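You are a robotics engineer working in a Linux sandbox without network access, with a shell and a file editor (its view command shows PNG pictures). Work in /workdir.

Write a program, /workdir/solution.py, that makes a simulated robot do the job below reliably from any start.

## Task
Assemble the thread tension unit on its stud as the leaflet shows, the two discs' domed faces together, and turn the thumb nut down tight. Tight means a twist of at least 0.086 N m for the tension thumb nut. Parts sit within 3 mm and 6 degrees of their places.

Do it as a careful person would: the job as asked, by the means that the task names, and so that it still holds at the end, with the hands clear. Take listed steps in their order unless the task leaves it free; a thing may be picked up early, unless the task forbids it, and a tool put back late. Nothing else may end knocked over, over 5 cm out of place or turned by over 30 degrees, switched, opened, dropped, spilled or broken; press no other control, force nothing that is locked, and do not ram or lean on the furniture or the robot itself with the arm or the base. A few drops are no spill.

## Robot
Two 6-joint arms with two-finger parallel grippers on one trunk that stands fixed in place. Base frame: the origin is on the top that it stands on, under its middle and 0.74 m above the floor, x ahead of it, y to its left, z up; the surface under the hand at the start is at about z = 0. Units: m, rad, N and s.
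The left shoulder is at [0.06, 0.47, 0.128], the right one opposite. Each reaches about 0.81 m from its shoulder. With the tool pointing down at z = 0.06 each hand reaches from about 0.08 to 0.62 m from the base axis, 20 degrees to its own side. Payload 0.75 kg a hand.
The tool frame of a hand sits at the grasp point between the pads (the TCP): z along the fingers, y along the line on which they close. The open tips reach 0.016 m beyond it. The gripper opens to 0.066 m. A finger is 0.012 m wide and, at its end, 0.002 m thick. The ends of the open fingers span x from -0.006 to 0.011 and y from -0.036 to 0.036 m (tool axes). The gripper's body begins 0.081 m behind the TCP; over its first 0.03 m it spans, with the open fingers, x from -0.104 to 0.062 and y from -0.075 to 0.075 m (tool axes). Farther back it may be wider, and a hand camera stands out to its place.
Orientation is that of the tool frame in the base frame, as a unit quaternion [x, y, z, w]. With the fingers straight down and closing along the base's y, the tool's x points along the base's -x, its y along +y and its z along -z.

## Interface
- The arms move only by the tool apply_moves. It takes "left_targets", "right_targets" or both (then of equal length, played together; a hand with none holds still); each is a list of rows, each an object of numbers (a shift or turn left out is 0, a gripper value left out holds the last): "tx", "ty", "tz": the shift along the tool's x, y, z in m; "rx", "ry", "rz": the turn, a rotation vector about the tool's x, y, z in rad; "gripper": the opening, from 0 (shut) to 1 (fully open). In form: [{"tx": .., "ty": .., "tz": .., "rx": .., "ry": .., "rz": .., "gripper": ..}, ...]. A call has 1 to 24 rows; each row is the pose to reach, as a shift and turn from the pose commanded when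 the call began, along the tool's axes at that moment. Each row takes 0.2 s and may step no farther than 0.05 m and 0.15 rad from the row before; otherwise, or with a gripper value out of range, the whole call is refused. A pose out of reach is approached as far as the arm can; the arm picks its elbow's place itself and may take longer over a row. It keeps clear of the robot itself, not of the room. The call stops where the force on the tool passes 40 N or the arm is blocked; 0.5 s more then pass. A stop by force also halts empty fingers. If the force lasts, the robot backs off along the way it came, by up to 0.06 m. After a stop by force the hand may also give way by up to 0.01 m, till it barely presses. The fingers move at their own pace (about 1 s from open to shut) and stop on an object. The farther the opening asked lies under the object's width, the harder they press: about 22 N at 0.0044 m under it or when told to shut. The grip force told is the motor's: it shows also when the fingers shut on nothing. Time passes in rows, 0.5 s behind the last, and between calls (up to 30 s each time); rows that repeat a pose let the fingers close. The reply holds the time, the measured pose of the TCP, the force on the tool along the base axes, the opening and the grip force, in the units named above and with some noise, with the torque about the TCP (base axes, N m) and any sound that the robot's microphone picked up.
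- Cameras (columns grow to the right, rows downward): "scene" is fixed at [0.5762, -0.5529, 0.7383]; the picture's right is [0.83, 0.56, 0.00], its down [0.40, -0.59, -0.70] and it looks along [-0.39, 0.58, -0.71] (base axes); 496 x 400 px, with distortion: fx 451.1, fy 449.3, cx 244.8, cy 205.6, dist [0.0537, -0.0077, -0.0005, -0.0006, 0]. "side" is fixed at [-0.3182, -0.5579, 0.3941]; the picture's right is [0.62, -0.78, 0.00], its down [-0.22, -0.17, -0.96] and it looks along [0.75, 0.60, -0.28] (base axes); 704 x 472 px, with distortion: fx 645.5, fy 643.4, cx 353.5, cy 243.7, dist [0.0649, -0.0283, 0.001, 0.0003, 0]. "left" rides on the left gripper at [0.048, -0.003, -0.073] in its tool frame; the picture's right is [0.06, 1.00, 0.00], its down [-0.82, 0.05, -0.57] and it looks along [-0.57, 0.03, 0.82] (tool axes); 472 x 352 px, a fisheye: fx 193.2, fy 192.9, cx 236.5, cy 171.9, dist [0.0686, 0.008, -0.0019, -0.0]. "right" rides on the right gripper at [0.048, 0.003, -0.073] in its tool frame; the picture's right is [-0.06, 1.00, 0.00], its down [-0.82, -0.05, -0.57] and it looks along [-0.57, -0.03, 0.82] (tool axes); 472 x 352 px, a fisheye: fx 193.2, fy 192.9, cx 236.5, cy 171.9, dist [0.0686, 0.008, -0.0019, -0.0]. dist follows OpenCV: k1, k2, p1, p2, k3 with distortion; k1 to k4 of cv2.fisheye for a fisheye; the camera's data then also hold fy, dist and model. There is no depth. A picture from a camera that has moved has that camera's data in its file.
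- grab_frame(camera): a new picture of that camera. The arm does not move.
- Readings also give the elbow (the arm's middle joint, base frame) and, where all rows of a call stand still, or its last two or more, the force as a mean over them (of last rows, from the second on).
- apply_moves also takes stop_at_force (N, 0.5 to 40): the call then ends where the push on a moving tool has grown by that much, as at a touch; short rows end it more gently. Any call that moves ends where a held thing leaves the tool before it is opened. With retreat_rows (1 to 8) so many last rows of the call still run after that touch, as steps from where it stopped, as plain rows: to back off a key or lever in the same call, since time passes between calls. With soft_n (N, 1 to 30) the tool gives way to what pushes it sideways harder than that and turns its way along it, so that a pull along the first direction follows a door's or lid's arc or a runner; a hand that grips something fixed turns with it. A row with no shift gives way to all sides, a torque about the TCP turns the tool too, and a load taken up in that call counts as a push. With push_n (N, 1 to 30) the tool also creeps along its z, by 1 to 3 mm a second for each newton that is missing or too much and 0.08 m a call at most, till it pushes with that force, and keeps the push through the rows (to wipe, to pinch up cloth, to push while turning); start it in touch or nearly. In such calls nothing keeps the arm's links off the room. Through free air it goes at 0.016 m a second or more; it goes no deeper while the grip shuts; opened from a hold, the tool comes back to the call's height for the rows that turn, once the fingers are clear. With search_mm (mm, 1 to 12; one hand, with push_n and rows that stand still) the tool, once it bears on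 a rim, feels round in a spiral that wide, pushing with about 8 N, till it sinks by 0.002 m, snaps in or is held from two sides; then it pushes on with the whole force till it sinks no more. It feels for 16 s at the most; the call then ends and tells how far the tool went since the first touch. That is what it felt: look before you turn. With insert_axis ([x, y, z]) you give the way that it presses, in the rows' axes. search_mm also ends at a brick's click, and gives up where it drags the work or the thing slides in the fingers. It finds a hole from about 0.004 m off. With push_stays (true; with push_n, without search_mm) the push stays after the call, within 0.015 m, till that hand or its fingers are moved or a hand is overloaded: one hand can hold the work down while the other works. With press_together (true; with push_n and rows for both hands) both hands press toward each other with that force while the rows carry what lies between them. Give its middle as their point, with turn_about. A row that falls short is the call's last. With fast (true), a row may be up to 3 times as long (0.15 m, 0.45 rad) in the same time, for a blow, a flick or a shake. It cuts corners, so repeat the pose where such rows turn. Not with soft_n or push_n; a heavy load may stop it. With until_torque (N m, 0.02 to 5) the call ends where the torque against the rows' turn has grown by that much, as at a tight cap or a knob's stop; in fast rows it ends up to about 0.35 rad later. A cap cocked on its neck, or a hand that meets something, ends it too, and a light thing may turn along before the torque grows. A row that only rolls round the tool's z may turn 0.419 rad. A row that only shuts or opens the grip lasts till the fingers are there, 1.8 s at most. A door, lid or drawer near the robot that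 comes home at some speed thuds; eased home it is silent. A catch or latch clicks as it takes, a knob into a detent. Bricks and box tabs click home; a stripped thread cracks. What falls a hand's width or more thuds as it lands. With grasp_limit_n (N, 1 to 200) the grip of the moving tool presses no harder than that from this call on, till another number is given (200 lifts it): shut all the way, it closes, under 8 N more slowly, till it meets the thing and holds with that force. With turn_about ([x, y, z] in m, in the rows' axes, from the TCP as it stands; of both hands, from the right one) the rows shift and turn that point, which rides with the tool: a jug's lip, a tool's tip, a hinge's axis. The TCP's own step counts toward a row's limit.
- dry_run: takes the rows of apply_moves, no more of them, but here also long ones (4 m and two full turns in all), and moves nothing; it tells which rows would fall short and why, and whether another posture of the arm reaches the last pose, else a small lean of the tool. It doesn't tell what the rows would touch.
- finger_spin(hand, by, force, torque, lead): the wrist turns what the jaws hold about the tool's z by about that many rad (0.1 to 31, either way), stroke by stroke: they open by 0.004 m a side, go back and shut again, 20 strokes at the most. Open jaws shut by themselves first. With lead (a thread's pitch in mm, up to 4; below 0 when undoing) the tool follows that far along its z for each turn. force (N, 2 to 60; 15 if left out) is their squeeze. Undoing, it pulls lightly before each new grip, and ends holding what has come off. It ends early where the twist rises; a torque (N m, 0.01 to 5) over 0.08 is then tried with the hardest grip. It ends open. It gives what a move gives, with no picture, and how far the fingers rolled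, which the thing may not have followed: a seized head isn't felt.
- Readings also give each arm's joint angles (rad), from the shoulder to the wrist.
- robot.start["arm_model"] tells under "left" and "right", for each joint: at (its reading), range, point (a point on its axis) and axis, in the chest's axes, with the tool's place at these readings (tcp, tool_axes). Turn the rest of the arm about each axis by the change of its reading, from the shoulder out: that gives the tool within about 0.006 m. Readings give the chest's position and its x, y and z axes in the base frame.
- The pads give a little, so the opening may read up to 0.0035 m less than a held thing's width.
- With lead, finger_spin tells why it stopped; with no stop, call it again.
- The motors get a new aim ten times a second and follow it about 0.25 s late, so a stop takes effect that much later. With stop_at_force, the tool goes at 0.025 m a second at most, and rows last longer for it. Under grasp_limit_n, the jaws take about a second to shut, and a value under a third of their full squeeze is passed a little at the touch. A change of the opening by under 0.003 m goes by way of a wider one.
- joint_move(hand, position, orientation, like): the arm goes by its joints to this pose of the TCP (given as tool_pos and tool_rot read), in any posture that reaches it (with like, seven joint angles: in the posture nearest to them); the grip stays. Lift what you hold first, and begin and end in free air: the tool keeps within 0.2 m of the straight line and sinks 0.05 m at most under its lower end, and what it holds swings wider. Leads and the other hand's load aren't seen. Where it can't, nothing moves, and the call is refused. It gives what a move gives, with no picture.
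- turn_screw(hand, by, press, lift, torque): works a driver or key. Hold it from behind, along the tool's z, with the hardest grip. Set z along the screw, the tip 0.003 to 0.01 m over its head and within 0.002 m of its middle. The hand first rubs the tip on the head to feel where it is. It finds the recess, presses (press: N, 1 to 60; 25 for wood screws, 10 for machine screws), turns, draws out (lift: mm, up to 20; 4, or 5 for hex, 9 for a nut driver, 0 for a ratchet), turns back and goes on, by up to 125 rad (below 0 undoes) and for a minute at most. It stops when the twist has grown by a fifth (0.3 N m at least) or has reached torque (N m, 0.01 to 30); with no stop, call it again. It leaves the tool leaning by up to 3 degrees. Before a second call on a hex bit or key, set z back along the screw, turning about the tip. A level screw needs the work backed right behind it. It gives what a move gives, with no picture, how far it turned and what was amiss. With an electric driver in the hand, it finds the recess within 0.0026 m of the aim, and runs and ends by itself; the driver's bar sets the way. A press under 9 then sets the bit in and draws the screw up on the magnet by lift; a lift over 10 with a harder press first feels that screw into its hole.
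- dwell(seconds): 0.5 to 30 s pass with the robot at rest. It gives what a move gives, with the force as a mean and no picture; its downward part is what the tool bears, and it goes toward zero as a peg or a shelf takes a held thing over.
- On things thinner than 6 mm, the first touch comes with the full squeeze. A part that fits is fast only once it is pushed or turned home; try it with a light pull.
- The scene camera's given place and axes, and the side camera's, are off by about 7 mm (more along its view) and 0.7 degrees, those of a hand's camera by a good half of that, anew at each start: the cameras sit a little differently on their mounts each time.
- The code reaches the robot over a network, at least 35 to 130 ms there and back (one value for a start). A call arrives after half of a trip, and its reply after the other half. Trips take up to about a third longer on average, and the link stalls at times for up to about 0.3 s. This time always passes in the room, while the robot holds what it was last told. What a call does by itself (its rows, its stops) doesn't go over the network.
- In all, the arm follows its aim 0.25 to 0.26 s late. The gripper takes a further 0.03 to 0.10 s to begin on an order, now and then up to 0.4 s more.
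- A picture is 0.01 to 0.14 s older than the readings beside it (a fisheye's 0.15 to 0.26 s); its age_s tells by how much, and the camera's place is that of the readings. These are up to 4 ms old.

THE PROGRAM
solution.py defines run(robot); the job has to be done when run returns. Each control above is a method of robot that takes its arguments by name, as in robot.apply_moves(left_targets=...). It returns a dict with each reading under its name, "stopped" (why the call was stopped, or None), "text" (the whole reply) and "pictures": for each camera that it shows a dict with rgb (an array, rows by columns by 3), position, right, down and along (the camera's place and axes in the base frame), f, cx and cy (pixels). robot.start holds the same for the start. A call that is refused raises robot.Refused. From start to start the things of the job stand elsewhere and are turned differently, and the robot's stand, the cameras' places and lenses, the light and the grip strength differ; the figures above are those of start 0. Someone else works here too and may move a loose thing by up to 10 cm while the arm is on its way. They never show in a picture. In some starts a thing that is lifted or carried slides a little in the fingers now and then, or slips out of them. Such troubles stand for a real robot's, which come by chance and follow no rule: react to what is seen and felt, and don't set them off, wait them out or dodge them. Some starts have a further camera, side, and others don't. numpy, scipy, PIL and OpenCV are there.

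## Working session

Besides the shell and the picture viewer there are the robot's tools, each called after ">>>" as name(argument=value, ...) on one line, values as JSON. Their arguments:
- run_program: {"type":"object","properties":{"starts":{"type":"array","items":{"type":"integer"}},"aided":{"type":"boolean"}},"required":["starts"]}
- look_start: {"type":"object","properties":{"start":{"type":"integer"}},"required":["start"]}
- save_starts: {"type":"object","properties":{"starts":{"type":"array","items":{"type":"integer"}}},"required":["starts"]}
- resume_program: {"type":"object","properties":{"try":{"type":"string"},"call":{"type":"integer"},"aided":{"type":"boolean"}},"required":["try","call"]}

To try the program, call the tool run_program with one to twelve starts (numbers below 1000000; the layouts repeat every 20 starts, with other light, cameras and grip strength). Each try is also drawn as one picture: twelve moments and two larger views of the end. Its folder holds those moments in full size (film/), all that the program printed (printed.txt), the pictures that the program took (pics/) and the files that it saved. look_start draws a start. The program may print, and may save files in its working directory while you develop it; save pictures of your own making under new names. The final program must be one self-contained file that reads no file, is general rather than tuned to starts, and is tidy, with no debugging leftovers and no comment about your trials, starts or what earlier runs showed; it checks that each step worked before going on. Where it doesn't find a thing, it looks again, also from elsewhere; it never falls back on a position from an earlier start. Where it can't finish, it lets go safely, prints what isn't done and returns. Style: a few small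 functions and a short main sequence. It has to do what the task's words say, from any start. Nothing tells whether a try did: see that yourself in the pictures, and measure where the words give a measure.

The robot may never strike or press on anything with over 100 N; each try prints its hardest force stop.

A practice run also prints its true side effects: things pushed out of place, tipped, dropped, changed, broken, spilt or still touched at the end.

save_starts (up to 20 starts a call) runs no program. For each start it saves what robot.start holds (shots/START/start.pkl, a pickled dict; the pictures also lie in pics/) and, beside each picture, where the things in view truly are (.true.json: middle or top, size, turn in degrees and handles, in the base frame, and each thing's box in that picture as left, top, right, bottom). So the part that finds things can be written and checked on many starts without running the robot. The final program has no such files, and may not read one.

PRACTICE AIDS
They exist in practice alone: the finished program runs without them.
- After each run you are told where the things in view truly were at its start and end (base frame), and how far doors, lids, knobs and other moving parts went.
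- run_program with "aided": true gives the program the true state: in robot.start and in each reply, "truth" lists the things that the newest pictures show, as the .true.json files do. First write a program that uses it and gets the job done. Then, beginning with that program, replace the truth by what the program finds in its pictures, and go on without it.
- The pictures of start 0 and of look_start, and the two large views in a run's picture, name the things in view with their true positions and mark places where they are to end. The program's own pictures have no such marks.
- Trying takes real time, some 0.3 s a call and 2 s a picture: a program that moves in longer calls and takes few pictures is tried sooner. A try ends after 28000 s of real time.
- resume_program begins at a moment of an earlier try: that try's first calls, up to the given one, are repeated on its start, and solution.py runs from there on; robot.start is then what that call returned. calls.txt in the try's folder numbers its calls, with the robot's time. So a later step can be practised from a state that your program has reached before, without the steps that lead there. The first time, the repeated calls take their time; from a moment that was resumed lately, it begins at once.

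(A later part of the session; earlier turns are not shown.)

```bash
cd /workdir; cat src/h_job.py
```

```text
# ---------------------------------------------------------------- moving about and looking

TRAVEL = 170.0              # a height of the tool at which the fingers and their load pass over the stud
SPOT = Shape(turned((13, 0), (13, 28)))
TRUNK = Shape(turned((45, 0), (45, 400)))
PEDESTAL = Shape(turned((80, 0), (80, 150)))
SURVEY = ((390, 200, 0), (270, 200, 0), (140, 200, 0), (190, 90, -90), (190, 330, -90), (380, 330, -90), (380, 90, -90))


class Bench:
    """Both arms, and what they find out about the things before them."""

    def __init__(self, robot):
        self.robot, self.arms = robot, [Arm(robot, name) for name in ("left", "right")]
        self.block, self.parts = Thing(BLOCK), [Thing(kind) for kind in PARTS]
        self.map = Map(self.arms, [self.block] + self.parts)
        self.board, self.spots, self.unexamined = None, [], []
        self.vacant = []        # places where there was no part, or is none any more
        for arm in self.arms:
            picture = Picture(robot.start["pictures"][arm.name], arm)
            picture.screens = [(palm(round(arm.width)), inv(arm.camera) @ arm.pose)]
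            self.map.match(picture, fingers(round(arm.width, 1)), lambda: arm.pose)

    def other(self, arm):
        return self.arms[arm is self.arms[0]]

    def nearest(self, point):
        return min(self.arms, key=lambda arm: norm(arm.shoulder - point))

    def on_stud(self, height, turn=0.0):
        return self.block.pose @ pose(Z * height) @ spin(Z, turn)

    def at_stud(self, arm, height, roll=0.0):
        """The tool along the stud, with its tips at height and its last joint at roll."""
        T = self.on_stud(height) @ spin(Y, 180) @ pose(-PAD[2] * Z)
        return T @ spin(Z, np.degrees(roll - arm.inverse(T)[5])) @ pose(-PAD[0] * X)

    def comfort(self, arm):
        """Above zero if the arm's hand can stand upright over the stud."""
        return arm.ease(self.at_stud(arm, STUD_TOP))

    def rise(self, arm):
        """A hand at the stud leaves along it."""
        tips = apply(inv(self.block.pose) @ arm.pose, PAD) if self.block.known else None
        if tips is not None and norm(tips[:2]) < 45 and tips[2] < STUD_TOP + 15:
            arm.go(arm.aloft(pose(self.block.pose[:3, 2] * (STUD_TOP + 20 - tips[2])) @ arm.pose, 0), step=12)

    def park(self, arm):
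        home = arm.facing((250, 430 * arm.side, 230))
        if norm(arm.pose[:3, 3] - home[:3, 3]) > 40:
            self.rise(arm)
            arm.travel(home, TRAVEL)

    def travel(self, arm, goal, grip=None):
        """One arm at a time works over the board."""
        self.park(self.other(arm))
        self.rise(arm)
        arm.travel(goal, TRAVEL, None if any(part.holder is arm for part in self.parts) else grip)

    def ground(self, points):
        """The height of the surface under each of the points; what stands beside or behind the board is taken to be tall."""
        if not self.board:
            return np.full(len(points), FELT)
        (_, right, _), (far, left, _) = self.board.corners.min(0), self.board.corners.max(0)
        felt = self.board.gap(points * [1, 1, 0]) < 0
        return np.where((points[:, 0] > far) | (points[:, 1] > left) | (points[:, 1] < right), 80, FELT * felt)

    def levels(self, place):
        """The heights at which a part may stand near place: on the block, or on the bench, the felt or a peg."""
        x, y, _ = apply(inv(self.block.pose), place)
        if BLOCK.shape.solids[0].gap(np.array([x, y, 9])) < 0:
            return [apply(self.block.pose, (x, y, z))[2] for z in (27, 31)]
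        gap = self.board.gap(place)
        return [0.0] * int(gap > -20) + [FELT, FELT + PEG] * int(gap < 20)

    def headroom(self, T, width, floor=0.0):
        points = apply(T, hand(width).points)
        return (points[:, 2] - np.maximum(self.ground(points), floor)).min()

    def clearance(self, shape, T, but=None):
        """About how far shape at T is from the robot, from all things but one, and from the spots where something was seen."""
        things = [thing for thing in self.map.things if thing.known and thing.holder not in self.arms and thing is not but]
        others = [(thing.kind.shape, thing.pose) for thing in things] + [(TRUNK, pose())]
        others += [(PEDESTAL, pose(arm.shoulder * [1, 1, 0])) for arm in self.arms]
        others += [(SPOT, pose(spot.place * [1, 1, 0])) for spot in self.unexplained(self.spots)]
        return min([shape.gap(other, inv(T) @ place) for other, place in others
                    if norm(place[:2, 3] - T[:2, 3]) < 110 + 2 * other.corners[:, 1].max()], default=99)

    def unexplained(self, spots):
        middles = [part.middle for part in self.parts if part.known and not part.holder]
        return [spot for spot in spots if all(norm((spot.place - middle)[:2]) > 22 for middle in middles)]

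    def free(self, arm, T, width, margin):
        return arm.reaches(T) and self.headroom(T, width) > margin and self.clearance(hand(width), T) > margin

    def look(self, arm):
        picture = Picture(self.robot.grab_frame(camera=arm.name)["pictures"][arm.name], arm)
        picture.screens = self.map.screens(arm)
        self.study(picture)
        picture.screens = self.map.screens(arm)
        return picture

    def study(self, picture):
        """Learn from the loose things near the camera that the picture shows where they are expected."""
        self.map.follow(picture)
        for thing in self.map.things:
            if thing.known and not thing.holder:
                self.map.loosen(thing, sigmas(0.05, 0, 0, 0.05))
                if norm(thing.middle - picture.camera[:3, 3]) < (400 if thing is self.block else 200):
                    picture.seen[thing] = self.map.see(picture, thing)

    def look_at(self, arm, point, distance, turn=0, lean=0):
        """Look from about that distance, turn and lean, as far as the reach and the things around allow."""
        for back, more, out in itertools.product((0, 30, 60, 110, 170), (0, 45, -45, 90, -90), (0, 15, 30, 45)):
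            T = arm.facing(point, 0, -out) @ spin(Z, turn + more) @ spin(Y, lean) @ pose((-20, 0, 73 - distance - back))
            if self.free(arm, T, OPEN, 12):
                self.travel(arm, T, OPEN)
                return self.look(arm)
        raise Trouble("there is no place to look from")

    def overview(self):
        pictures = []
        for arm, (x, y, turn) in itertools.product(self.arms, SURVEY):
            self.travel(arm, pose((x, y * arm.side, 190)) @ spin(Z, turn * arm.side) @ spin(Y, 180), OPEN)
            pictures.append(self.look(arm))
        return pictures

    def survey(self):
        """Look over the whole bench for the block and for the spots where parts may lie."""
        pictures = self.overview()
        if self.block.known:
            self.check_block(*pictures)
        else:
            self.board = self.board or TopView(pictures, FELT).board()
            self.find_block(TopView(pictures, FELT + 27).slabs())
            self.calibrate(pictures)
            for picture in pictures:
                picture.screens.append((BLOCK.shape, inv(picture.camera) @ self.block.pose))
        view = TopView(pictures, FELT + 3)
        self.board = view.board()
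        self.spots = [spot for spot in view.spots() if self.ground(spot.place + ring(15, 0)).max() <= FELT
                      and norm(spot.place) > 70 and norm((spot.place - self.nearest(spot.place).shoulder)[:2]) > 125]
        for part in self.parts:
            if part.known and not part.holder and all(norm((spot.place - part.middle)[:2]) > 22 for spot in self.spots):
                part.forget()
        self.unexamined = self.unexplained(self.spots)

    def find_block(self, places):
        """Its outline is the same both ways round, so a picture also has to tell on which side the pin is."""
        for place, turn in itertools.product(places[:3], (0, 90, -90)):
            pictures = [self.look_at(self.nearest(place), place, 220, turn, -12)]
            guesses = [pose((*place[:2], FELT)) @ spin(Y, tip) @ spin(Z, turn) for turn in range(0, 180, 6) for tip in (0, -12)]
            fits = [fit_all(pictures, BLOCK.shape, T, sigmas(14, 8, 4, 3)) for T in likeliest(pictures, BLOCK.shape, guesses, 40, 5)]
            worse, better = ranked(fit_all(pictures, BLOCK.shape, ranked(fits)[-1].pose @ spin(Z, turn), sigmas(2, 4, 2, 1)) for turn in (0, 180))
            if better.share > 0.65 and better.score > worse.score + 25:
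                return self.map.put(self.block, better.pose, sigmas(15, 15, 5, 5))
        raise Trouble("the block is not in sight")

    def follow_block(self, places):
        """Find the block, which has been pushed, near one of the places: it still stands and points about as it did."""
        last = self.block.pose
        for place, view in itertools.product(places[:3], (0, 90, -90)):
            pictures = [self.look_at(self.nearest(place), place, 220, view, -12)]
            guesses = [pose((*place[:2], last[2, 3]), last[:3, :3]) @ spin(Z, turn) for turn in range(-42, 43, 6)]
            best = ranked(fit_all(pictures, SLAB, T, sigmas(14, 1, 0.5, 3)) for T in likeliest(pictures, SLAB, guesses, 40, 4))[-1]
            if best.share > 0.72 and best.score > 120:
                self.map.put(self.block, best.pose, sigmas(4, 1.5, 1, 3))
                return all(self.look_at(self.nearest(place), self.block.middle, 180, turn, -20).seen[self.block] for turn in (-60, 60))
        return False

    def check_block(self, *pictures):
        """If none of the pictures shows the block as expected, look again: from here, from afar, and all over the bench."""
        if not any(picture.seen.get(self.block) for picture in pictures):
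            self.map.loosen(self.block, sigmas(2.5, 0, 0, 2.5))
            if not self.look(pictures[-1].arm).seen.get(self.block):
                found = self.follow_block([self.block.middle]) or self.follow_block(TopView(self.overview(), FELT + 27).slabs())
                raise Trouble("the block had been pushed" if found else "the block is not in sight")

    def calibrate(self, others):
        """Views of the block from several postures tell the errors of the arms' readings; they are trusted more each time round."""
        first, views = self.nearest(self.block.middle), ((230, 0, 0), (200, 75, -12), (200, -75, -12), (190, 0, -35), (180, 0, 12))
        self.map.slack = 3
        pictures = [self.look_at(arm, self.block.middle - 20 * Z, *view) for arm in (first, self.other(first)) for view in views]
        for self.map.slack in (1, 0):
            for picture in pictures + others:
                self.study(picture)
            if tilt(self.block.pose) < 5.5:
                level = self.ground(self.block.middle[None])
                self.map.impose(self.block, settled(BLOCK.shape, self.block.pose, level), sigmas(999, 0.1, 0.1, 999))
            else:
                self.map.impose(self.block, resting(BLOCK.shape, self.block.pose, [0]), sigmas(999, 1, 99, 999))
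        if any(sum(bool(picture.seen.get(self.block)) for picture in pictures if picture.arm is arm) < 3 for arm in self.arms):
            self.lose(self.block, "is not made out well enough")

    def examine(self, spot, wanted):
        """Look at a spot from three sides, and note the part that lies there: the wanted one, or one of the spot's colour."""
        arm, levels, found = self.nearest(spot.place), self.levels(spot.place), []
        pictures = [self.look_at(arm, spot.place, 125, *view) for view in ((0, -15), (100, -25), (-100, -25))]
        loose = sorted((part for part in self.parts if not part.holder), key=lambda part: (part is not wanted, strangeness(part.kind, spot)))
        for flat, parts in ((True, loose[:5]), (False, loose[:3])):
            found += [(explain(pictures, part.kind, spot.place, levels, flat), part) for part in parts]
            fit, part = max(found, key=lambda pair: pair[0].score * np.exp(-(strangeness(pair[1].kind, spot) / 5.5) ** 2 - 0.2 * pair[1].known))
            if fit.share > 0.6:
                break
        flat = abs(fit.pose[2, 2]) > 0.995
        if fit.share > (0.52 if flat else 0.56) and fit.score > 13 + 7 * part.known:
            T = pose(fit.pose[:3, 3], settled(part.kind.shape, fit.pose, levels)[:3, :3])
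            self.map.put(part, T, sigmas(2, 1.5, 1 if flat else 4, 2))
        else:
            self.vacant.append(spot.place)

    def candidates(self, kind):
        """The spots that have the colour of this kind; after another survey, less likely ones and the block's top; then all."""
        def unlike(spot):
            return strangeness(kind, spot) + 2 * any(norm((spot.place - place)[:2]) < 20 for place in self.vacant)
        for survey, limit in enumerate((3, 5, 99)):
            if survey:
                self.survey()
            self.unexamined.sort(key=unlike)
            while self.unexamined and unlike(self.unexamined[0]) < limit:
                yield self.unexamined.pop(0)
            if survey == 1:
                yield from (Spot(place, kind.looks) for place in apply(self.block.pose, ring(30, 30, count=8)))

    def find(self, part):
        """Examine one spot after the other until the part turns up; the last place to look is on the stud."""
        for spot in self.candidates(part.kind):
            self.examine(spot, part)
            if part.known:
                return
        self.expect_on_stud(part)

    def expect_on_stud(self, part):
        self.map.put(part, self.on_stud(part.kind.seat), sigmas(0.5, 1, 2, 2), self.block)

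    def lose(self, thing, how):
        """The thing has to be searched for anew."""
        thing.forget()
        self.unexamined = []
        raise Trouble(f"the {thing.kind.name} {how}")
```

```bash
cd /workdir; cat src/i_hands.py
```

```text
# ---------------------------------------------------------------- handling the parts

DEPTH = 4.5                 # how far behind the tips a thing is best held


def grasp(grip, turn, lean):
    """The tool in a thing's axes, as it holds it at grip."""
    return pose((grip[0], 0, grip[1])) @ spin(Z, turn) @ spin(Y, 180 + lean) @ pose(Z * DEPTH - PAD)


def upright(held):
    """Whether a part, held so in the tool's axes, has its top toward the hand."""
    return held[2, 2] < -0.65


def turns(kind, grip):
    """The ways round in which the fingers can take a part at grip."""
    return (0, 180) if grip[0] else (0, 180, 30, -30, 150, -150) if kind.keyed else range(0, 360, 15)


def hidden(kind, grip, turn):
    """0 to 1: how far the hole for the pin points away from the hand's camera."""
    return kind.keyed * abs(180 * (grip[0] < PIN) - abs(turn)) / 180


def opening(grip):
    return grip[2] + 11


def wide(part):
    """The opening at which the fingers pass all that is on the stud."""
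    return max(42, 2 * round(part.kind.radius) + 10)


class Hands(Bench):
    """Takes the parts up, and sees to it that they are held the right way."""

    def holding(self, arm, held, height, turn, most=16):
        """The tool as it holds a part on the stud's axis; both lean by up to most degrees if the reach demands it."""
        goal = self.on_stud(height, turn)
        return arm.leant(goal @ inv(held), goal[:3, 3], most)

    def plan_fit(self, arm, part, held, most=16, roll=3.0):
        """For a part held so in the tool's axes: its turn on the stud, and the height at which to let it go."""
        kind, options = part.kind, []
        if not upright(held) or kind.keyed and self.comfort(arm) < min(self.comfort(self.other(arm)), 0):
            return None
        low = kind.seat + max(5 - apply(inv(held), fingers(OPEN).corners)[:, 2].min(), 2)
        for turn in (0,) if kind.keyed else range(0, 360, 10):
            top, seat = (self.holding(arm, held, height, turn, most) for height in (STUD_TOP + 8, low))
            if arm.reaches(top) and arm.reaches(seat) and abs(arm.inverse(top)[5]) < roll:
                cost = abs(arm.inverse(top)[5]) + 2 * abs(seat[:3, 1] @ self.block.pose[:3, 0]) + tilt(inv(self.block.pose) @ top @ held)
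                options.append((cost, turn))
        for (_, turn), height in itertools.product(sorted(options)[:3], low + np.arange(0, 1 if kind.keyed else 40, 5)):
            if self.clearance(hand(wide(part)), self.holding(arm, held, height, turn, most), part) > 2.5:
                return turn, height
        return None

    def can_fit(self, arm, part, held, grip):
        """As plan_fit, for the best grip, and with something in reserve for a part that swings."""
        return grip is part.kind.grips[0] and self.plan_fit(arm, part, held, 10 * part.kind.keyed, 2.75)

    def can_set_upright(self, arm, part, held, grip):
        return held[2, 2] < -0.3

    def grasps(self, part, lying):
        """Each arm, grip and tool pose by which the part can be taken as it is lying, the easiest first."""
        options, floor = [], self.levels(lying[:3, 3])[0]
        for grip in part.kind.grips:
            for turn, lean in itertools.product(turns(part.kind, grip), range(-180, 180, 10)):
                T = lying @ grasp(grip, turn, lean)
                sunk = -self.headroom(T, opening(grip), floor) if T[2, 2] < -0.6 else 99
                if sunk * -T[2, 2] < DEPTH - 0.2 > sunk - 2:
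                    T = raised(T, max(sunk + min(0.7, 2 * grip[1] - 3.3), 0))       # on a thin thing the tips touch down
                    cost = tilt(T @ spin(X, 180)) + 60 * part.kind.grips.index(grip) + 60 * hidden(part.kind, grip, turn)
                    cost += 60 * sum(norm(offset(T, miss)[3:]) < 0.5 for miss in part.misses)
                    options += [(cost + 6 * abs(arm.inverse(T)[5]) + norm(T[:3, 3] - arm.shoulder) / 10, arm, grip, T)
                                for arm in self.arms if arm.reaches(T, 0.05) and arm.reaches(T @ pose(-30 * Z), 0.05)]
        return [option[1:] for option in sorted(options, key=lambda option: option[0])]

    def plan_pick(self, part, lying, tests, margins=(2, -2)):
        """The easiest of the grasps that is clear of other things and passes the first test that any of them passes."""
        grasps = self.grasps(part, lying)
        for margin, test in itertools.product(margins, tests):
            failed = set()
            for arm, grip, T in grasps:
                held = inv(T) @ lying
                alike = arm, grip, *held[:3, 0 if part.kind.keyed else 2].round(2), held[0, 2].round(2)
                if alike not in failed and all(self.clearance(hand(opening(grip)), T @ pose(-back * Z), part) > margin for back in (0, 30)):
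                    if test(arm, part, held, grip):
                        return arm, grip, inv(held)
                    failed.add(alike)
        return None

    def pick(self, part):
        """Take the part up: if possible so that the same hand can fit it, else so that it can be set down or handed over."""
        loose = not part.holder
        lying = settled(part.kind.shape, part.pose, self.levels(part.middle)) if loose else part.pose
        plan = self.plan_pick(part, lying, [self.can_fit, self.can_set_upright, self.plan_handover])
        if not plan:
            self.lose(part, "cannot be taken up as it lies")
        arm, grip, relative = plan
        self.travel(arm, part.pose @ relative @ pose(-30 * Z), opening(grip))
        self.close_on(arm, part, relative, grip)
        if loose:
            self.vacant.append(part.middle)
            arm.go(arm.aloft(raised(arm.pose, 25), 0), step=6)

    def close_on(self, arm, part, relative, grip):
        """From nearby, put the fingers around the part, shut them and see that they hold it."""
        if not any(self.find_again(arm, part, doubt) for doubt in (3, 6)):
            self.miss(part, "is not where it was")
        for back, tolerance, doubt in ((8, 2.0, 1), (0, 0.8, 0)):
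            arm.arrive(part.pose @ relative @ pose(-back * Z), tolerance)
            self.find_again(arm, part, doubt)
        before = part.pose
        arm.grip(0, grasp_limit_n=200)
        if abs(arm.width - grip[2] + 0.5) > 2.2 + len(part.misses):
            part.misses.append(arm.pose)
            arm.grip(opening(grip))
            arm.go(arm.aloft(arm.pose @ pose(-30 * Z), 0), step=10)
            self.miss(part, "is not in the fingers")
        part.grip = grip
        self.hold(arm, part, before)

    def miss(self, part, how):
        """A loose part has to be searched for anew; any other gets another look where it is."""
        if part.holder:
            raise Trouble(f"the {part.kind.name} {how}")
        self.lose(part, how)

    def find_again(self, arm, part, doubt):
        self.map.loosen(part, doubt * sigmas(0.5, 0.3, 0.1, 1))
        picture = self.look(arm)
        return self.map.see(picture, part) if part.holder else picture.seen.get(part)

    def hold(self, arm, part, T):
        """Note that the part is about at T, midway between the pads."""
        aside = apply(inv(arm.pose) @ T, (part.grip[0], 0, part.grip[1]))[1]
        self.map.put(part, pose(-aside * arm.pose[:3, 1]) @ T, sigmas(0.5, 0.5, 1.5, 2), arm)

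    def swung(self, arm, part, swing, roll=0):
        """The held part's pose after a swing about the line between the pads, and a roll in its own plane."""
        held = pose((part.grip[0], 0, part.grip[1]))
        pivot = pose((part.pose @ held)[:3, 3], arm.pose[:3, :3])
        return pivot @ spin(Y, swing) @ inv(pivot) @ part.pose @ held @ spin(Z, roll) @ inv(held)

    def let_go(self, arm, part):
        """Open the fingers; a part that is in line with the stud is expected to slide down on it."""
        arm.grip(wide(part))
        if norm(offset(self.block.pose, part.pose)[:2]) < 15:
            self.expect_on_stud(part)
            self.map.loosen(self.block, sigmas(0.7, 0, 0, 0.7))
            self.rise(arm)
        else:
            part.forget()

    def check_grip(self, arm, part, touched=False):
        """Look how the part sits in the fingers: it may have slid, swung or rolled."""
        def fit(T, doubt):
            found = picture.fit(part.kind.shape, inv(picture.camera) @ T, np.diag(doubt ** 2))
            return found._replace(pose=picture.camera @ found.pose)

        picture = self.look(arm)
        if arm.width < part.grip[2] - 4.5:
            self.let_go(arm, part)
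            self.miss(part, "has slipped out of the fingers")
        same = fit(part.pose, sigmas(0.6, 0.4, 2, 2))
        if touched or same.share < 0.6:
            rolls = (0, 8, -8, 16, -16, 24, -24) if part.kind.keyed and (same.share < 0.6 or not part.grip[0]) else (0,)
            guesses = [self.swung(arm, part, swing, roll) for swing in range(-72, 73, 6) for roll in rolls]
            fits = [fit(T, sigmas(0.8, 2.5, 3, 3)) for T in [part.pose] + likeliest([picture], part.kind.shape, guesses, 5, 6)]
            other = max(fits, key=lambda fit: fit.score - 7 * norm(offset(part.pose, fit.pose)[3:]))
            if other.score > same.score + 0.15 * abs(same.score) + 3 and other.share > 0.5:
                self.hold(arm, part, other.pose)
        self.map.loosen(part, sigmas(0.1, 0.15, 0.5, 1))
        self.map.sway(part, self.swung(arm, part, 3 if touched else 1))
        self.map.see(picture, part)
        return picture

    def meetings(self, giver):
        """Poses in which a hand can hold something out to the other."""
        poses = [aimed(pose((290, 0, 230)), axis) @ spin(Z, turn) for axis in AXES if axis[1] * giver.side < -0.2 for turn in range(0, 360, 30)]
        return [T for T in poses if giver.reaches(T, 0.2) and giver.reaches(T @ pose(-70 * Z))]

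    def plan_handover(self, giver, part, held, holds):
        """Where the giver holds the part out, and the grip and the grasp by which the other hand can take it and fit it."""
        taker, meetings, options = self.other(giver), self.meetings(giver), []
        for grip in part.kind.grips:
            for turn, lean in itertools.product(turns(part.kind, grip), (0, 15, -15, 30, -30)):
                T = held @ grasp(grip, turn, lean)
                gap = min(hand(holds[2]).gap(hand(width), T) for width in (grip[2], opening(grip))) if T[2, 2] < 0.5 else 0
                if gap > 2:
                    options.append((abs(lean) / 10 - min(gap, 6) - inv(T)[0, 2] + 3 * hidden(part.kind, grip, turn), grip, grasp(grip, turn, lean)))
        for _, grip, relative in sorted(options, key=lambda option: option[0])[:40]:
            if self.plan_fit(taker, part, inv(relative)) or part.kind.keyed:
                def ease(T):
                    taking = T @ held @ relative
                    return min(giver.ease(T), taker.ease(taking), taker.ease(taking @ pose(-110 * Z)) + 0.1, -taking[1, 2] * taker.side)
                best = max(meetings, key=ease)
                if ease(best) > 0.2:
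                    return best, grip, relative
        return None

    def hand_over(self, giver, part, meeting, grip, relative):
        taker, holds = self.other(giver), part.grip
        self.travel(giver, meeting)
        self.check_grip(giver, part)
        taker.go(part.pose @ relative @ pose(-110 * Z), part.pose @ relative @ pose(-35 * Z), grip=opening(grip))
        try:
            self.close_on(taker, part, relative, grip)
            giver.grip(opening(holds))
        finally:
            leaving = giver if part.holder is taker else taker
            leaving.go(leaving.pose @ pose(-30 * Z), leaving.pose @ pose(-70 * Z), step=10)
            self.park(leaving)

    def put_down(self, arm, part, for_good=False):
        """Set the part on a free place of the felt: upright if that can be, and so that a hand can take and fit it from there."""
        held, shape = inv(arm.pose) @ part.pose, part.kind.shape
        steep = spin(unit(np.cross(held[2, :3], -Z)), max(angle(held[2, :3], -Z) - 45, 0)) @ inv(held)
        places = sorted(GRID[::12, ::12].reshape(-1, 3), key=lambda place: norm(place - [280, 0, 0]))
        places = (place for place in places if self.board.gap(place) < -20 and self.clearance(SPOT, pose(place + FELT * Z)) > 35)
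        for place, turn in itertools.product(itertools.islice(places, 8), range(0, 360, 30)):
            T = pose(place) @ spin(Z, turn) @ steep
            T = raised(T, 1 + FELT - min(apply(T @ held, shape.corners)[:, 2].min(), apply(T, hand(OPEN).corners)[:, 2].min()))
            lying = resting(shape, aimed(T @ held, Z * np.sign((T @ held)[2, 2])), [FELT])
            if self.free(arm, T, opening(part.grip), 0.5) and (for_good or lying[2, 2] < 0 or self.plan_pick(part, lying, [self.can_fit], [2])):
                self.travel(arm, arm.aloft(raised(T, 15), 0))
                arm.arrive(T, 1.5, step=3)
                arm.grip(opening(part.grip))
                self.map.put(part, lying, sigmas(2 + norm(offset(T @ held, lying)[:3]) / 2, 1, 1, 3))
                return arm.go(arm.aloft(T @ pose(-40 * Z), 0), step=10)
        raise Trouble(f"there is no place to set the {part.kind.name} down")
```

```bash
cd /workdir; cat src/j_job.py
```

```text
# ---------------------------------------------------------------- the job

DRAW = 44.0                 # mm by which the block may be drawn nearer
TIGHT = 0.086 + 0.02        # N m: the twist asked for, and the friction of the wrist
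LOOSE = 54.0                # mm: an opening at which the fingers turn freely about the nut


class Job(Hands):
    """Builds the unit up on the stud."""

    drawn = False       # whether the block has been pulled nearer

    def height(self, part):
        return offset(self.block.pose, part.pose)[2]

    def over(self, part, x):
        """How high the part's hole for the stud (x = 0) or the pin lies, if it is in line with it."""
        hole = apply(inv(self.block.pose) @ part.pose, (x, 0, part.kind.eye if x else 0))
        return hole[2] if norm(hole[:2] - (x, 0)) < 3.8 else np.inf

    def sink(self, arm, part, goal, depth):
        """Centre the part over goal by the wrist, lower it to depth under goal by the shoulder, and wiggle it if it stays up."""
        held, lift = inv(arm.pose) @ part.pose, np.eye(6)[1]
        for _ in range(6):
            step = (arm.steer(held, goal) - arm.joints) * (1 - lift)
            if norm(step * [0, 0, 0, 200, 200, 25]) < 0.3:
                break
            arm.play([arm.joints + step] * 2)
        drop = (arm.steer(held, goal @ pose(-depth * Z)) - arm.joints) * lift
        arm.play([arm.joints + drop * share for share in (0.2, 0.4, 0.6, 0.8, 1, 1)])
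        for radius in (1.4, 2.0, 2.4):
            if offset(goal, part.pose)[2] < 1.5 - depth:
                break
            arm.wiggle(radius, 0.6)
        self.check_grip(arm, part, touched=True)

    def carry(self, arm, part, height, turn):
        return self.holding(arm, inv(arm.pose) @ part.pose, height, turn)

    def plan_again(self, arm, part):
        plan = self.plan_fit(arm, part, inv(arm.pose) @ part.pose)
        if not plan:
            raise Trouble(f"the {part.kind.name} has swung too far in the fingers")
        return plan

    def thread(self, arm, part, x):
        """Get the part over the tip of the stud (x = 0) or of the pin, feeling around if it does not go at once."""
        top, hole = (PIN_TOP, part.kind.eye) if x else (STUD_TOP, 0)
        for shift in ((0, 0), (0, 0), (0.7, 0), (-0.7, 0), (0, 0.6), (0, -0.6), (1.3, 0), (-1.3, 0)):
            turn, _ = self.plan_again(arm, part)
            arm.arrive(self.carry(arm, part, top - hole + 6, turn), 1.5)
            self.map.loosen(self.block, sigmas(0.3, 0, 0, 0.2))
            self.check_grip(arm, part, touched=bool(x))
            if self.height(part) > top - hole + 1:
                self.sink(arm, part, pose(arm.pose[:3, :2] @ shift) @ self.on_stud(top - hole, turn), 4.5)
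                if self.over(part, x) < top - 2.2 and tilt(inv(self.block.pose) @ part.pose) < 22:
                    return
            arm.go(arm.aloft(pose(self.block.pose[:3, 2] * 8) @ arm.pose, 0), step=4)
        raise Trouble(f"the {part.kind.name} does not go on")

    def lower(self, arm, part, height):
        """Slide a part that jams easily down in steps, and level it whenever it has swung."""
        for _ in range(10):
            way = min(self.height(part) - height, 10)
            if way < 2:
                break
            if tilt(inv(self.block.pose) @ part.pose) > 13:
                self.plan_again(arm, part)
                arm.go(self.carry(arm, part, self.height(part) + 1, 0), step=3)
            self.sink(arm, part, self.on_stud(self.height(part) - way / 2), way / 2)

    def fit(self, arm, part, turn):
        """Put the part on the stud, and a keyed one on the pin too; the nut is left on the stud's tip."""
        if self.over(part, 0) > STUD_TOP - 2:
            self.travel(arm, arm.aloft(self.on_stud(STUD_TOP + 35, turn) @ inv(part.pose) @ arm.pose, 0))
            self.map.loosen(self.block, sigmas(0.5, 0, 0, 0.5))
            self.check_block(self.check_grip(arm, part))
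            self.thread(arm, part, 0)
        if part.kind.keyed:
            self.lower(arm, part, PIN_TOP - part.kind.eye + 8)
            self.thread(arm, part, PIN)
        turn, release = self.plan_again(arm, part)
        if part.kind.keyed:
            self.lower(arm, part, release)
        elif part.kind is not NUT:
            arm.go(self.carry(arm, part, release, turn), step=3)
        self.let_go(arm, part)

    def seated(self, part):
        """Look from two sides whether the part has come down to its seat; if not, note where it hangs."""
        kind, arm = part.kind, min(self.arms, key=lambda arm: norm(arm.pose[:3, 3] - part.middle))
        pictures = [self.look_at(arm, part.middle, 115, turn, -25) for turn in (-50, 50)]
        self.check_block(*pictures)
        heights = np.arange(kind.seat, PIN_TOP + 6 if kind.keyed else STUD_TOP + 2, 3)
        slants = list(itertools.product(range(-45, 46, 9), range(-24, 25, 12))) if kind.keyed else [(0, 0)]
        guesses = [self.on_stud(height, turn) @ spin(Y, tip) for height in heights for turn, tip in slants]
        seat = fit_all(pictures, kind.shape, self.on_stud(kind.seat), sigmas(0.3, 0.5, 1, 1))
        best = ranked(fit_all(pictures, kind.shape, T, sigmas(1, 1.5, 5, 4)) for T in likeliest(pictures, kind.shape, guesses, 1, 4))[-1]
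        astray = np.abs(offset(self.on_stud(kind.seat), best.pose) / [4, 4, 4, 0.2, 0.2, 0.17 if kind.keyed else 9]).max() > 1
        if astray and best.share > 0.5 and best.score > max(seat.score, 6) + 6:
            self.map.put(part, best.pose, sigmas(1, 1.5, 4, 3), self.block)
            return False
        self.expect_on_stud(part)
        if not (has_colour(pictures, part) if kind is LOWER_DISC else seat.share > 0.45):     # the guard has the disc's outline
            self.lose(part, "is not on the stud")
        return True

    def advance(self, part):
        """Take the next step with the part; true once it is in its place."""
        if not part.known:
            self.find(part)
        elif part.holder in self.arms:
            self.bring(part.holder, part)
        elif part.holder and part.kind is NUT:
            self.seated(part)
            return self.tighten(part)
        elif part.holder and self.seated(part):
            return True
        else:
            self.pick(part)
        return False

    def bring(self, arm, part):
        """Fit the held part if this hand can; if not, set it down to take it anew, or turn it over by way of the other hand."""
        self.check_grip(arm, part)
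        held = inv(arm.pose) @ part.pose
        if plan := self.plan_fit(arm, part, held):
            self.fit(arm, part, plan[0])
        elif not self.can_set_upright(arm, part, held, part.grip) and (plan := self.plan_handover(arm, part, held, part.grip)):
            self.hand_over(arm, part, *plan)
        else:
            self.put_down(arm, part)

    def persist(self, step, *arguments):
        """Repeat step until it reports success; a few troubles on the way are borne."""
        troubles = 0
        for _ in range(40):
            try:
                if step(*arguments):
                    return
            except (Trouble, self.robot.Refused) as trouble:
                troubles += 1
                if troubles == 8 or isinstance(trouble, Impasse):
                    raise
                print(f"Trying again: {trouble}.")
        raise Trouble("there is no headway")

    def prepare(self):
        """Find the block, and have it within reach; true once that is done."""
        if not self.block.known:
            self.survey()
        elif self.drawn or max(map(self.comfort, self.arms)) > 0:
            return True
        else:
            self.draw_near()
        return False

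    def draw_near(self):
        """Turning the nut takes a hand that stands upright over it; if none reaches, pull the block a little by its stud."""
        def ease(arm, shift):
            return arm.ease(pose(shift) @ self.at_stud(arm, STUD_TOP))
        shifts = [rot(Z * np.radians(turn)) @ X * length for length in np.arange(20, DRAW + 1, 6) for turn in range(90, 271, 10)]
        options = [(min(ease(arm, shift), 0.06) * 400 + min(self.clearance(BLOCK.shape, pose(shift) @ self.block.pose, self.block), 8)
                    - norm(shift) / 20 + arm.side, arm, shift) for arm in self.arms for shift in shifts]
        _, arm, shift = max(options, key=lambda option: option[0])
        T = min((self.at_stud(arm, 42, roll) for roll in np.arange(-2.6, 2.7, 0.1)), key=lambda T: abs(T[:3, 0] @ shift))
        self.travel(arm, arm.aloft(raised(T, STUD_TOP - 25), 0), 20)
        self.look(arm)
        arm.go(arm.leant(T, apply(T, PAD)), step=8)
        arm.grip(0, grasp_limit_n=15)
        start, self.drawn = arm.pose, True
        for pull in range(20, 80, 4):
            arm.go(pose(unit(shift) * pull) @ start, step=6)
            if norm(arm.pose[:3, 3] - start[:3, 3]) > norm(shift) - 3:
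                break
        arm.go(arm.pose)
        arm.grip(20)
        self.map.put(self.block, pose((arm.pose - start)[:3, 3] * [1, 1, 0]) @ self.block.pose, sigmas(3, 0.1, 0.1, 10))
        self.check_block(self.look_at(arm, self.block.middle - 20 * Z, 200))

    def nut_height(self, arm, nut):
        self.map.loosen(self.block, sigmas(0.8, 0, 0, 1))
        self.map.loosen(nut, sigmas(0.1, 1, 0.1, 0))
        picture = self.look(arm)
        self.check_block(picture)
        self.map.see(picture, nut)
        return self.height(nut)

    def grip_nut(self, arm, height, force):
        arm.arrive(self.at_stud(arm, height + 4, -1.5), 1.0)
        arm.grip(0, grasp_limit_n=force)
        if arm.width < 18:
            arm.grip(LOOSE)
            raise Trouble("the thumb nut is not between the fingers")

    def stroke(self, arm, height):
        """Turn the nut by half a turn with a light grip; true if it met with resistance."""
        self.grip_nut(arm, height, 6)
        stopped = arm.roll(until_torque=0.05)["stopped"]
        if stopped:
            arm.take_aim()
        arm.grip(LOOSE)
        arm.send([np.r_[0, 0, 0, 0, 0, (-1.5 - arm.reading[5]) * min(row / 9, 1)] for row in range(1, 13)])
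        return bool(stopped)

    def wrench(self, arm):
        """Turn the nut a little with the hardest grip; gives the twist that it stood."""
        self.grip_nut(arm, NUT.seat, 200)
        twists = []
        for _ in range(3):
            arm.send([np.r_[0, 0, 0, 0, 0, turn] for turn in (0.05, 0.1, 0.1, 0.1, 0.1)])
            twists.append(-arm.twist)
        arm.grip(LOOSE)
        return np.mean(twists[1:])

    def tighten(self, nut):
        """Run the nut down until it resists, then turn it on until it has stood the twist four times, or twice with some to spare."""
        arm, start, resists, proof = max(self.arms, key=self.comfort), self.block.pose, False, 0
        self.travel(arm, arm.aloft(self.at_stud(arm, STUD_TOP + 25, -1.5), 0), LOOSE)
        self.map.loosen(nut, sigmas(0, 4, 0, 0))
        for _ in range(40):
            height = self.nut_height(arm, nut)
            if angle(start[:3, 0], self.block.pose[:3, 0]) > 13:
                raise Impasse("the block turns along with the thumb nut")
            if resists and height < NUT.seat + 4:
                twist = self.wrench(arm)
                resists, proof = twist > TIGHT / 2, proof + (twist > TIGHT) + (twist > TIGHT + 0.025)
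                if proof >= 4:
                    return True
            else:
                resists = self.stroke(arm, height)
        raise Trouble("the thumb nut does not come tight")

    def withdraw(self):
        """Set down what is still held, and take the hands away."""
        steps = [functools.partial(self.put_down, part.holder, part, True) for part in self.parts if part.holder in self.arms]
        for step in steps + [functools.partial(self.park, arm) for arm in self.arms]:
            try:
                step()
            except (Trouble, self.robot.Refused) as trouble:
                print(f"While withdrawing: {trouble}.")


def run(robot):
    job = Job(robot)
    todo = list(job.parts)
    try:
        job.persist(job.prepare)
        while todo:
            job.persist(job.advance, todo[0])
            todo.pop(0)
        print("The tension unit is assembled and the thumb nut is tight.")
    except (Trouble, robot.Refused) as trouble:
        print(f"Giving up, as {trouble}. Not done: {', '.join(part.kind.name for part in todo)}.")
    job.withdraw()
```

```bash
cd /workdir; cat dev/exp_head.py dev/spy.py dev/drop.py dev/st.py dev/nut.sh dev/ed.py dev/tv.py
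```

```text
import pickle,time
np.set_printoptions(precision=2, suppress=True, linewidth=170)
NAMES={'tension stud block':BLOCK,'spring barrel':BARREL,'check spring':CHECK_SPRING,'thread guard':GUARD,'release washer':RELEASE_WASHER,'stop washer':STOP_WASHER,'beehive spring':BEEHIVE,'numbered dial':DIAL,'tension thumb nut':NUT}
def truekind(t):
    if t['name']=='tension disc': return UPPER_DISC if t['tilt']>90 else LOWER_DISC
    return NAMES.get(t['name'])
def truepose(t):
    n=t['name']; T=pose(np.array(t['centre'])*1000)@spin(Z,t['yaw'])
    if t['tilt']>170 and n!='tension disc': T=T@spin(X,180)
    off={'check spring':-9.5,'thread guard':-7.5}.get(n,0)
    return T@pose((off,0,-t['size'][2]*500))
def errs(A): return np.r_[np.degrees(A.error[:6]),A.error[6:9],np.degrees(A.error[9:12])]
LOG=[]
def dump():
    pickle.dump(LOG,open('log.pkl','wb'))
def record(job,arm,reply,tag,shares=None):
    LOG.append(dict(tag=tag,arm=arm.name,pic=reply['pictures'][arm.name],reading=arm.reading.copy(),w=arm.width,truth=reply.get('truth'),error=arm.error.copy(),cam=arm.camera,tool=arm.pose,shares=shares,
      things={t.kind.name:(t.pose,getattr(t.holder,'name',None) or (t.holder and 'block')) for t in job.map.things if t.known}))
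def d6(d): return np.r_[d[:3],np.degrees(d[3:])]

# instrumentation
TRUTH={}; T0=time.time()
def wrap(cls,name,after=None,before=None):
    f=getattr(cls,name)
    def g(self,*a,**k):
        if before: before(self,*a)
        r=f(self,*a,**k)
        if after: after(self,r,*a)
        return r
    setattr(cls,name,g)
class Spy:
    def __init__(s,robot): s.r=robot; s.start=robot.start; s.Refused=robot.Refused; s.n=0
    def __getattr__(s,n):
        f=getattr(s.r,n)
        def g(**k):
            s.n+=1; r=f(**k)
            if n=='grab_frame':
                s.last=r; discs=[]
                for t in r.get('truth') or []:
                    if t['name']=='tension disc': discs.append(t)
                    elif truekind(t): TRUTH[truekind(t)]=t
                for t in discs: TRUTH[truekind(t)]=t
            elif r.get('stopped'):
                if 'until_torque' not in k: say('   STOP',r['stopped'][:110])
            else:
                x=[l for l in r['text'].split('\n') if l.strip() and 'joints allow' not in l and not l.startswith(('time:','left_','right_','chest ','Picture','picture'))]
                if x and n!='joint_move': say('   TEXT',' | '.join(x)[:200])
            return r
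        return g
SPY=None
LINES=[]
def say(*a): LINES.append(f'{SPY.n:4d} '+' '.join(map(str,a)))
def print(*a):
    import builtins; say('!!',*a); builtins.print(SPY.n,*[str(x)[:90] for x in a])
def L(v,n=0): return str((np.round(v,n) if n else np.round(v).astype(int)).tolist()).replace(' ','')
def tr(k):
    t=TRUTH.get(k); return '' if not t else f"T{L(np.array(t['centre'])*1000)} y{t['yaw']:.0f} t{t['tilt']}"
def trel(k):
    t,b=TRUTH.get(k),TRUTH.get(BLOCK)
    if not t or not b: return ''
    B=pose(np.array(b['centre'])*1000)@spin(Z,b['yaw'])@pose((0,0,-52))
    return f"Trel{L(apply(inv(B),truepose(t)[:3,3]))} t{t['tilt']}"+(f" y{(t['yaw']-b['yaw']+180)%360-180:.0f}" if k.keyed else '')
def caller(n=3):
    import sys; f=sys._getframe(3); o=[]
    while f and len(o)<n:
        if f.f_code.co_name not in('g','<listcomp>','look_at','find_again'): o.append(f.f_code.co_name)
        f=f.f_back
    return '<'.join(o)
def yaw(T): return np.degrees(np.arctan2(T[1,0],T[0,0]))
def pz(T): return f'{L(T[:3,3])} y{yaw(T):.0f} t{tilt(T):.0f}'
def relog(J,A,tag):
    LOG[-1].update(tag=tag,cam=A.camera,tool=A.pose,things={t.kind.name:(t.pose,getattr(t.holder,'name',None) or (t.holder and 'block')) for t in J.map.things if t.known})
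wrap(Job,'look',lambda J,p,A:(record(J,A,J.robot.last,caller(),{t.kind.name:f and round(float(f.share),2) for t,f in p.seen.items()}),LOG[-1].update(n=SPY.n)))
SEEN=[None]
wrap(Map,'see',lambda M,f,p,t:SEEN.__setitem__(0,f))
def after_check(J,p,A,part,*a):
    relog(J,A,part.kind.name[:8]+' '+caller()); h=inv(A.pose)@part.pose; f=SEEN[0]
    o=f'   #{len(LOG)-1} {caller().split("<")[0]:6s} {L(h[:3,3],1)} sw{np.degrees(np.arctan2(h[0,2],-h[2,2])):.0f} s{f.share*100 if f else 0:.0f}'
    if J.block.known and norm(offset(J.block.pose,part.pose)[:2])<30:
        R=inv(J.block.pose)@part.pose; o+=f' rel{L(R[:3,3],1)} t{tilt(R):.0f}'+(f' y{yaw(R):.0f} ' if part.kind.keyed else ' ')+trel(part.kind)
    else: o+=f' w{A.width:.1f} at t{tilt(part.pose):.0f} '+tr(part.kind)
    say(o)
wrap(Job,'check_grip',after_check)
def after_go(A,r,*goals):
    m=A.pose[:3,3]-goals[-1][:3,3]
    if norm(m)>7.5: say('      miss',A.name,L(m),caller(2),'q',L(A.reading,1))
wrap(Arm,'go',after_go)
wrap(Arm,'wiggle',lambda A,r,*a:LINES.__setitem__(-1,LINES[-1]+f' ~{A.force[2]:.0f}'))
wrap(Job,'survey',lambda J,r:say('survey:',len(J.spots),'spots; block',pz(J.block.pose),tr(BLOCK),'cpu',round(time.process_time())))
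wrap(Job,'draw_near',lambda J,r:say('drawn',J.block.known and pz(J.block.pose),tr(BLOCK)))
EX=[]
explain0=explain
def explain(ps,kind,place,levels,flat):
    f=explain0(ps,kind,place,levels,flat); EX.append((f.score,f'{kind.name[:5]}{"" if flat else "/"} {f.score:.0f} {f.share:.2f}')); return f
def after_ex(J,r,spot,w):
    P=[p for p in J.parts if p.known and not p.holder and norm((p.middle-spot.place)[:2])<25]; relog(J,J.nearest(spot.place),'examine')
    say(f'  #{len(LOG)-1} exam',L(spot.place[:2]),*[f'{p.kind.name} {L(p.middle)} t{tilt(p.pose):.0f} {tr(p.kind)}' for p in P],'|',*[e[1]+';' for e in sorted(EX)[::-1][:2]]); EX.clear()
wrap(Job,'examine',after_ex)
wrap(Job,'persist',None,lambda J,s,*p:say('==',p[0].kind.name if p else '','cpu',round(time.process_time()),'real',round(time.time()-T0)))
wrap(Job,'close_on',lambda J,r,A,p,rel,g:LINES.__setitem__(-1,LINES[-1]+f' > #{len(LOG)-1} w{A.width:.1f}'),lambda J,A,p,rel,g:say(f'  pick {A.name} x{g[0]} lean {180-tilt(rel):.0f} turn {yaw(rel@spin(Y,180)):.0f} tool t{180-tilt(A.pose):.0f}'))
wrap(Job,'hand_over',None,lambda J,A,p,*a:say('  handover',A.name))
wrap(Job,'put_down',lambda J,r,A,p,*a:say('  put down',pz(p.pose)))
FA=[]
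fit_all0=fit_all
def fit_all(*a):
    f=fit_all0(*a); FA.append(f); del FA[:-5]; return f
seated0=Job.seated
def seated(J,p):
    try: return seated0(J,p)
    finally:
        relog(J,[a for a in J.arms if a.name==LOG[-1]['arm']][0],'seat '+p.kind.name); s,b=FA[0],ranked(FA[1:])[-1]
        if J.block.known: say(f'  #{len(LOG)-1} SEAT {s.score:.0f} {s.share:.2f} best {b.score:.0f} {b.share:.2f}',pz(inv(J.block.pose)@b.pose),trel(p.kind),'want',p.kind.seat,tr(BLOCK))
Job.seated=seated
wrap(Job,'nut_height',lambda J,r,A,p:(relog(J,A,'nut'),say(f'  #{len(LOG)-1} nut z {r:.1f} s{SEEN[0].share*100 if SEEN[0] else 0:.0f}',trel(NUT),'y%.0f'%TRUTH[NUT]['yaw'],tr(BLOCK))))
wrap(Job,'stroke',lambda J,r,A,h:r and say('  stop'))
wrap(Job,'wrench',lambda J,r,A:say('  twist',round(r,3)))
run0=run
def run(robot):
    global SPY
    SPY=Spy(robot); pickle.dump(robot.start,open('start.pkl','wb'))
    try: run0(SPY)
    finally: say('end cpu',round(time.process_time()),'real',round(time.time()-T0)); open('trace.txt','w').write('\n'.join(LINES)+'\n'); dump()

# practice only: let some parts fall once, to exercise the recovery
DROPS={(342,-21):(1,3,5,7,9),(268,15):(0,2,4,6,8),(231,36):(2,3,4,8,9),(341,-48):(0,1,5,6,7)}
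fit0=Job.fit; DONE=set()
def fit(J,A,p,turn):
    b=[np.array(t['centre'][:2])*1000 for t in J.robot.start.get('truth') or [] if 'block' in t['name']]
    which=[v for k,v in DROPS.items() if b and norm(b[0]-k)<2]
    i=J.parts.index(p)
    if which and i in which[0] and i not in DONE:
        DONE.add(i); rng=np.random.default_rng(int(abs(A.reading.sum())*1e6))
        s=rng.uniform(0,1); G=J.on_stud(STUD_TOP+35,turn)@inv(p.pose)@A.pose
        place=A.pose[:3,3]*(1-s)+G[:3,3]*s; place[2]=rng.uniform(90,170) if norm((place-J.block.middle)[:2])>90 else 170
        A.go(A.aloft(A.pose,place[2]),A.aloft(pose(place,A.pose[:3,:3]),0)); A.grip(p.grip[2]+8); A.grip(0); say('  DROPPED at',L(place))
        J.check_grip(A,p)
    return fit0(J,A,p,turn)
Job.fit=fit
import sys,re,glob
for d in sorted(sum((glob.glob('/workdir/runs/'+a+'*') for a in sys.argv[1:]),[])):
    try: T=open(d+'/trace.txt').read().split('\n')
    except: continue
    o=d.split('/')[-1][4:].replace('start','')+': '; seg=[]
    for l in T:
        if ' == ' in l or ' end cpu' in l: seg.append([l])
        elif seg: seg[-1].append(l)
    for a,b in zip(seg,seg[1:]):
        n=int(b[0].split()[0])-int(a[0].split()[0]); name=a[0].split()[2][:3]
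        sw=[int(m) for l in a for m in re.findall(r' sw(-?\d+)',l)]; th=sum(' thread [' in l for l in a); tb=sum('!! Try' in l for l in a)
        se=re.findall(r'SEAT (-?\d+) ([\d.]+)',' '.join(a))
        o+=f"{name} {n}"+(f" sw{sw[0]}>{max(sw,key=lambda s:abs(s-sw[0]))}" if sw and max(abs(s-sw[0]) for s in sw)>6 else '')+(f' th{th}' if th>1+(name in('che','thr')) else '')+(f' !{tb}' if tb else '')+(f" s{se[-1][0]}/{se[-1][1][2:]}" if se else '')+'; '
    print(o,T[-2][5:])
#!/bin/bash
sed -n '/== thumb nut/,$p' runs/$1/trace.txt | grep -E "nut z|stop|twist|!!|miss" | sed -E 's/ +#[0-9]+ nut z / /; s/Trel\[[-0-9]+,[-0-9]+,/T/; s/\] t[0-9]+//; s/T\[([-0-9]+,[-0-9]+),[0-9]+\]/B\1/; s/ t[0-9]+$//; s/^ *[0-9]+ +//' | head -${2:-60} | tr '\n' ';'; echo
def sub(fn,a,b):
    fn='/workdir/src/'+fn; s=open(fn).read(); assert s.count(a)==1,(fn,s.count(a),a); open(fn,'w').write(s.replace(a,b))
def between(fn,a,b,new):
    fn='/workdir/src/'+fn; s=open(fn).read(); i=s.index(a); j=s.index(b,i) if b else len(s); open(fn,'w').write(s[:i]+new+s[j:])
exec(open('/workdir/dev/v4.py').read().split("if __name__")[0])
def surveys(run):
    log=pickle.load(open(f'/workdir/runs/{run}/log.pkl','rb'))
    idx=[i for i,l in enumerate(log) if l['tag'].startswith(('survey','overview'))]
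    return [[log[i] for i in idx[k:k+14]] for k in range(0,len(idx)-13,14)]
def pics(ls):
    out=[]
    for l in ls:
        p=pic_of(l); out.append(p)
    return out
if __name__=='__main__':
    rows=[]
    for run,k,c in (('026_start200',1,(257,13)),('026_start213',1,(275,76))):
        ls=surveys(run)[k]; P=pics(ls); v=TopView(P,FELT+3)
        i,j=int((c[0]-40)/CELL),int((c[1]+410)/CELL); s=np.s_[i-40:i+40,j-40:j+40]
        t=np.clip(128+np.array([100,300,300])*(v.tints[s]-FELT_TINT),0,255).astype(np.uint8)
        g=lambda a:cv2.cvtColor((np.clip(a,0,1)*255).astype(np.uint8),cv2.COLOR_GRAY2BGR)
        ims=[cv2.resize(a,(320,320),interpolation=cv2.INTER_NEAREST) for a in (t,g(v.odd[s]),g(cv2.GaussianBlur(v.odd.astype(np.float32),(0,0),3)[s]*2))]
        near=sorted(P,key=lambda p:norm(p.camera[:2,3]-c))[:2]
        ims+=[draw(p,[],c=p.project(apply(inv(p.camera),[*c,15])),h=40,z=4) for p in near]
        rows+=ims
    sheet(rows,5)
```

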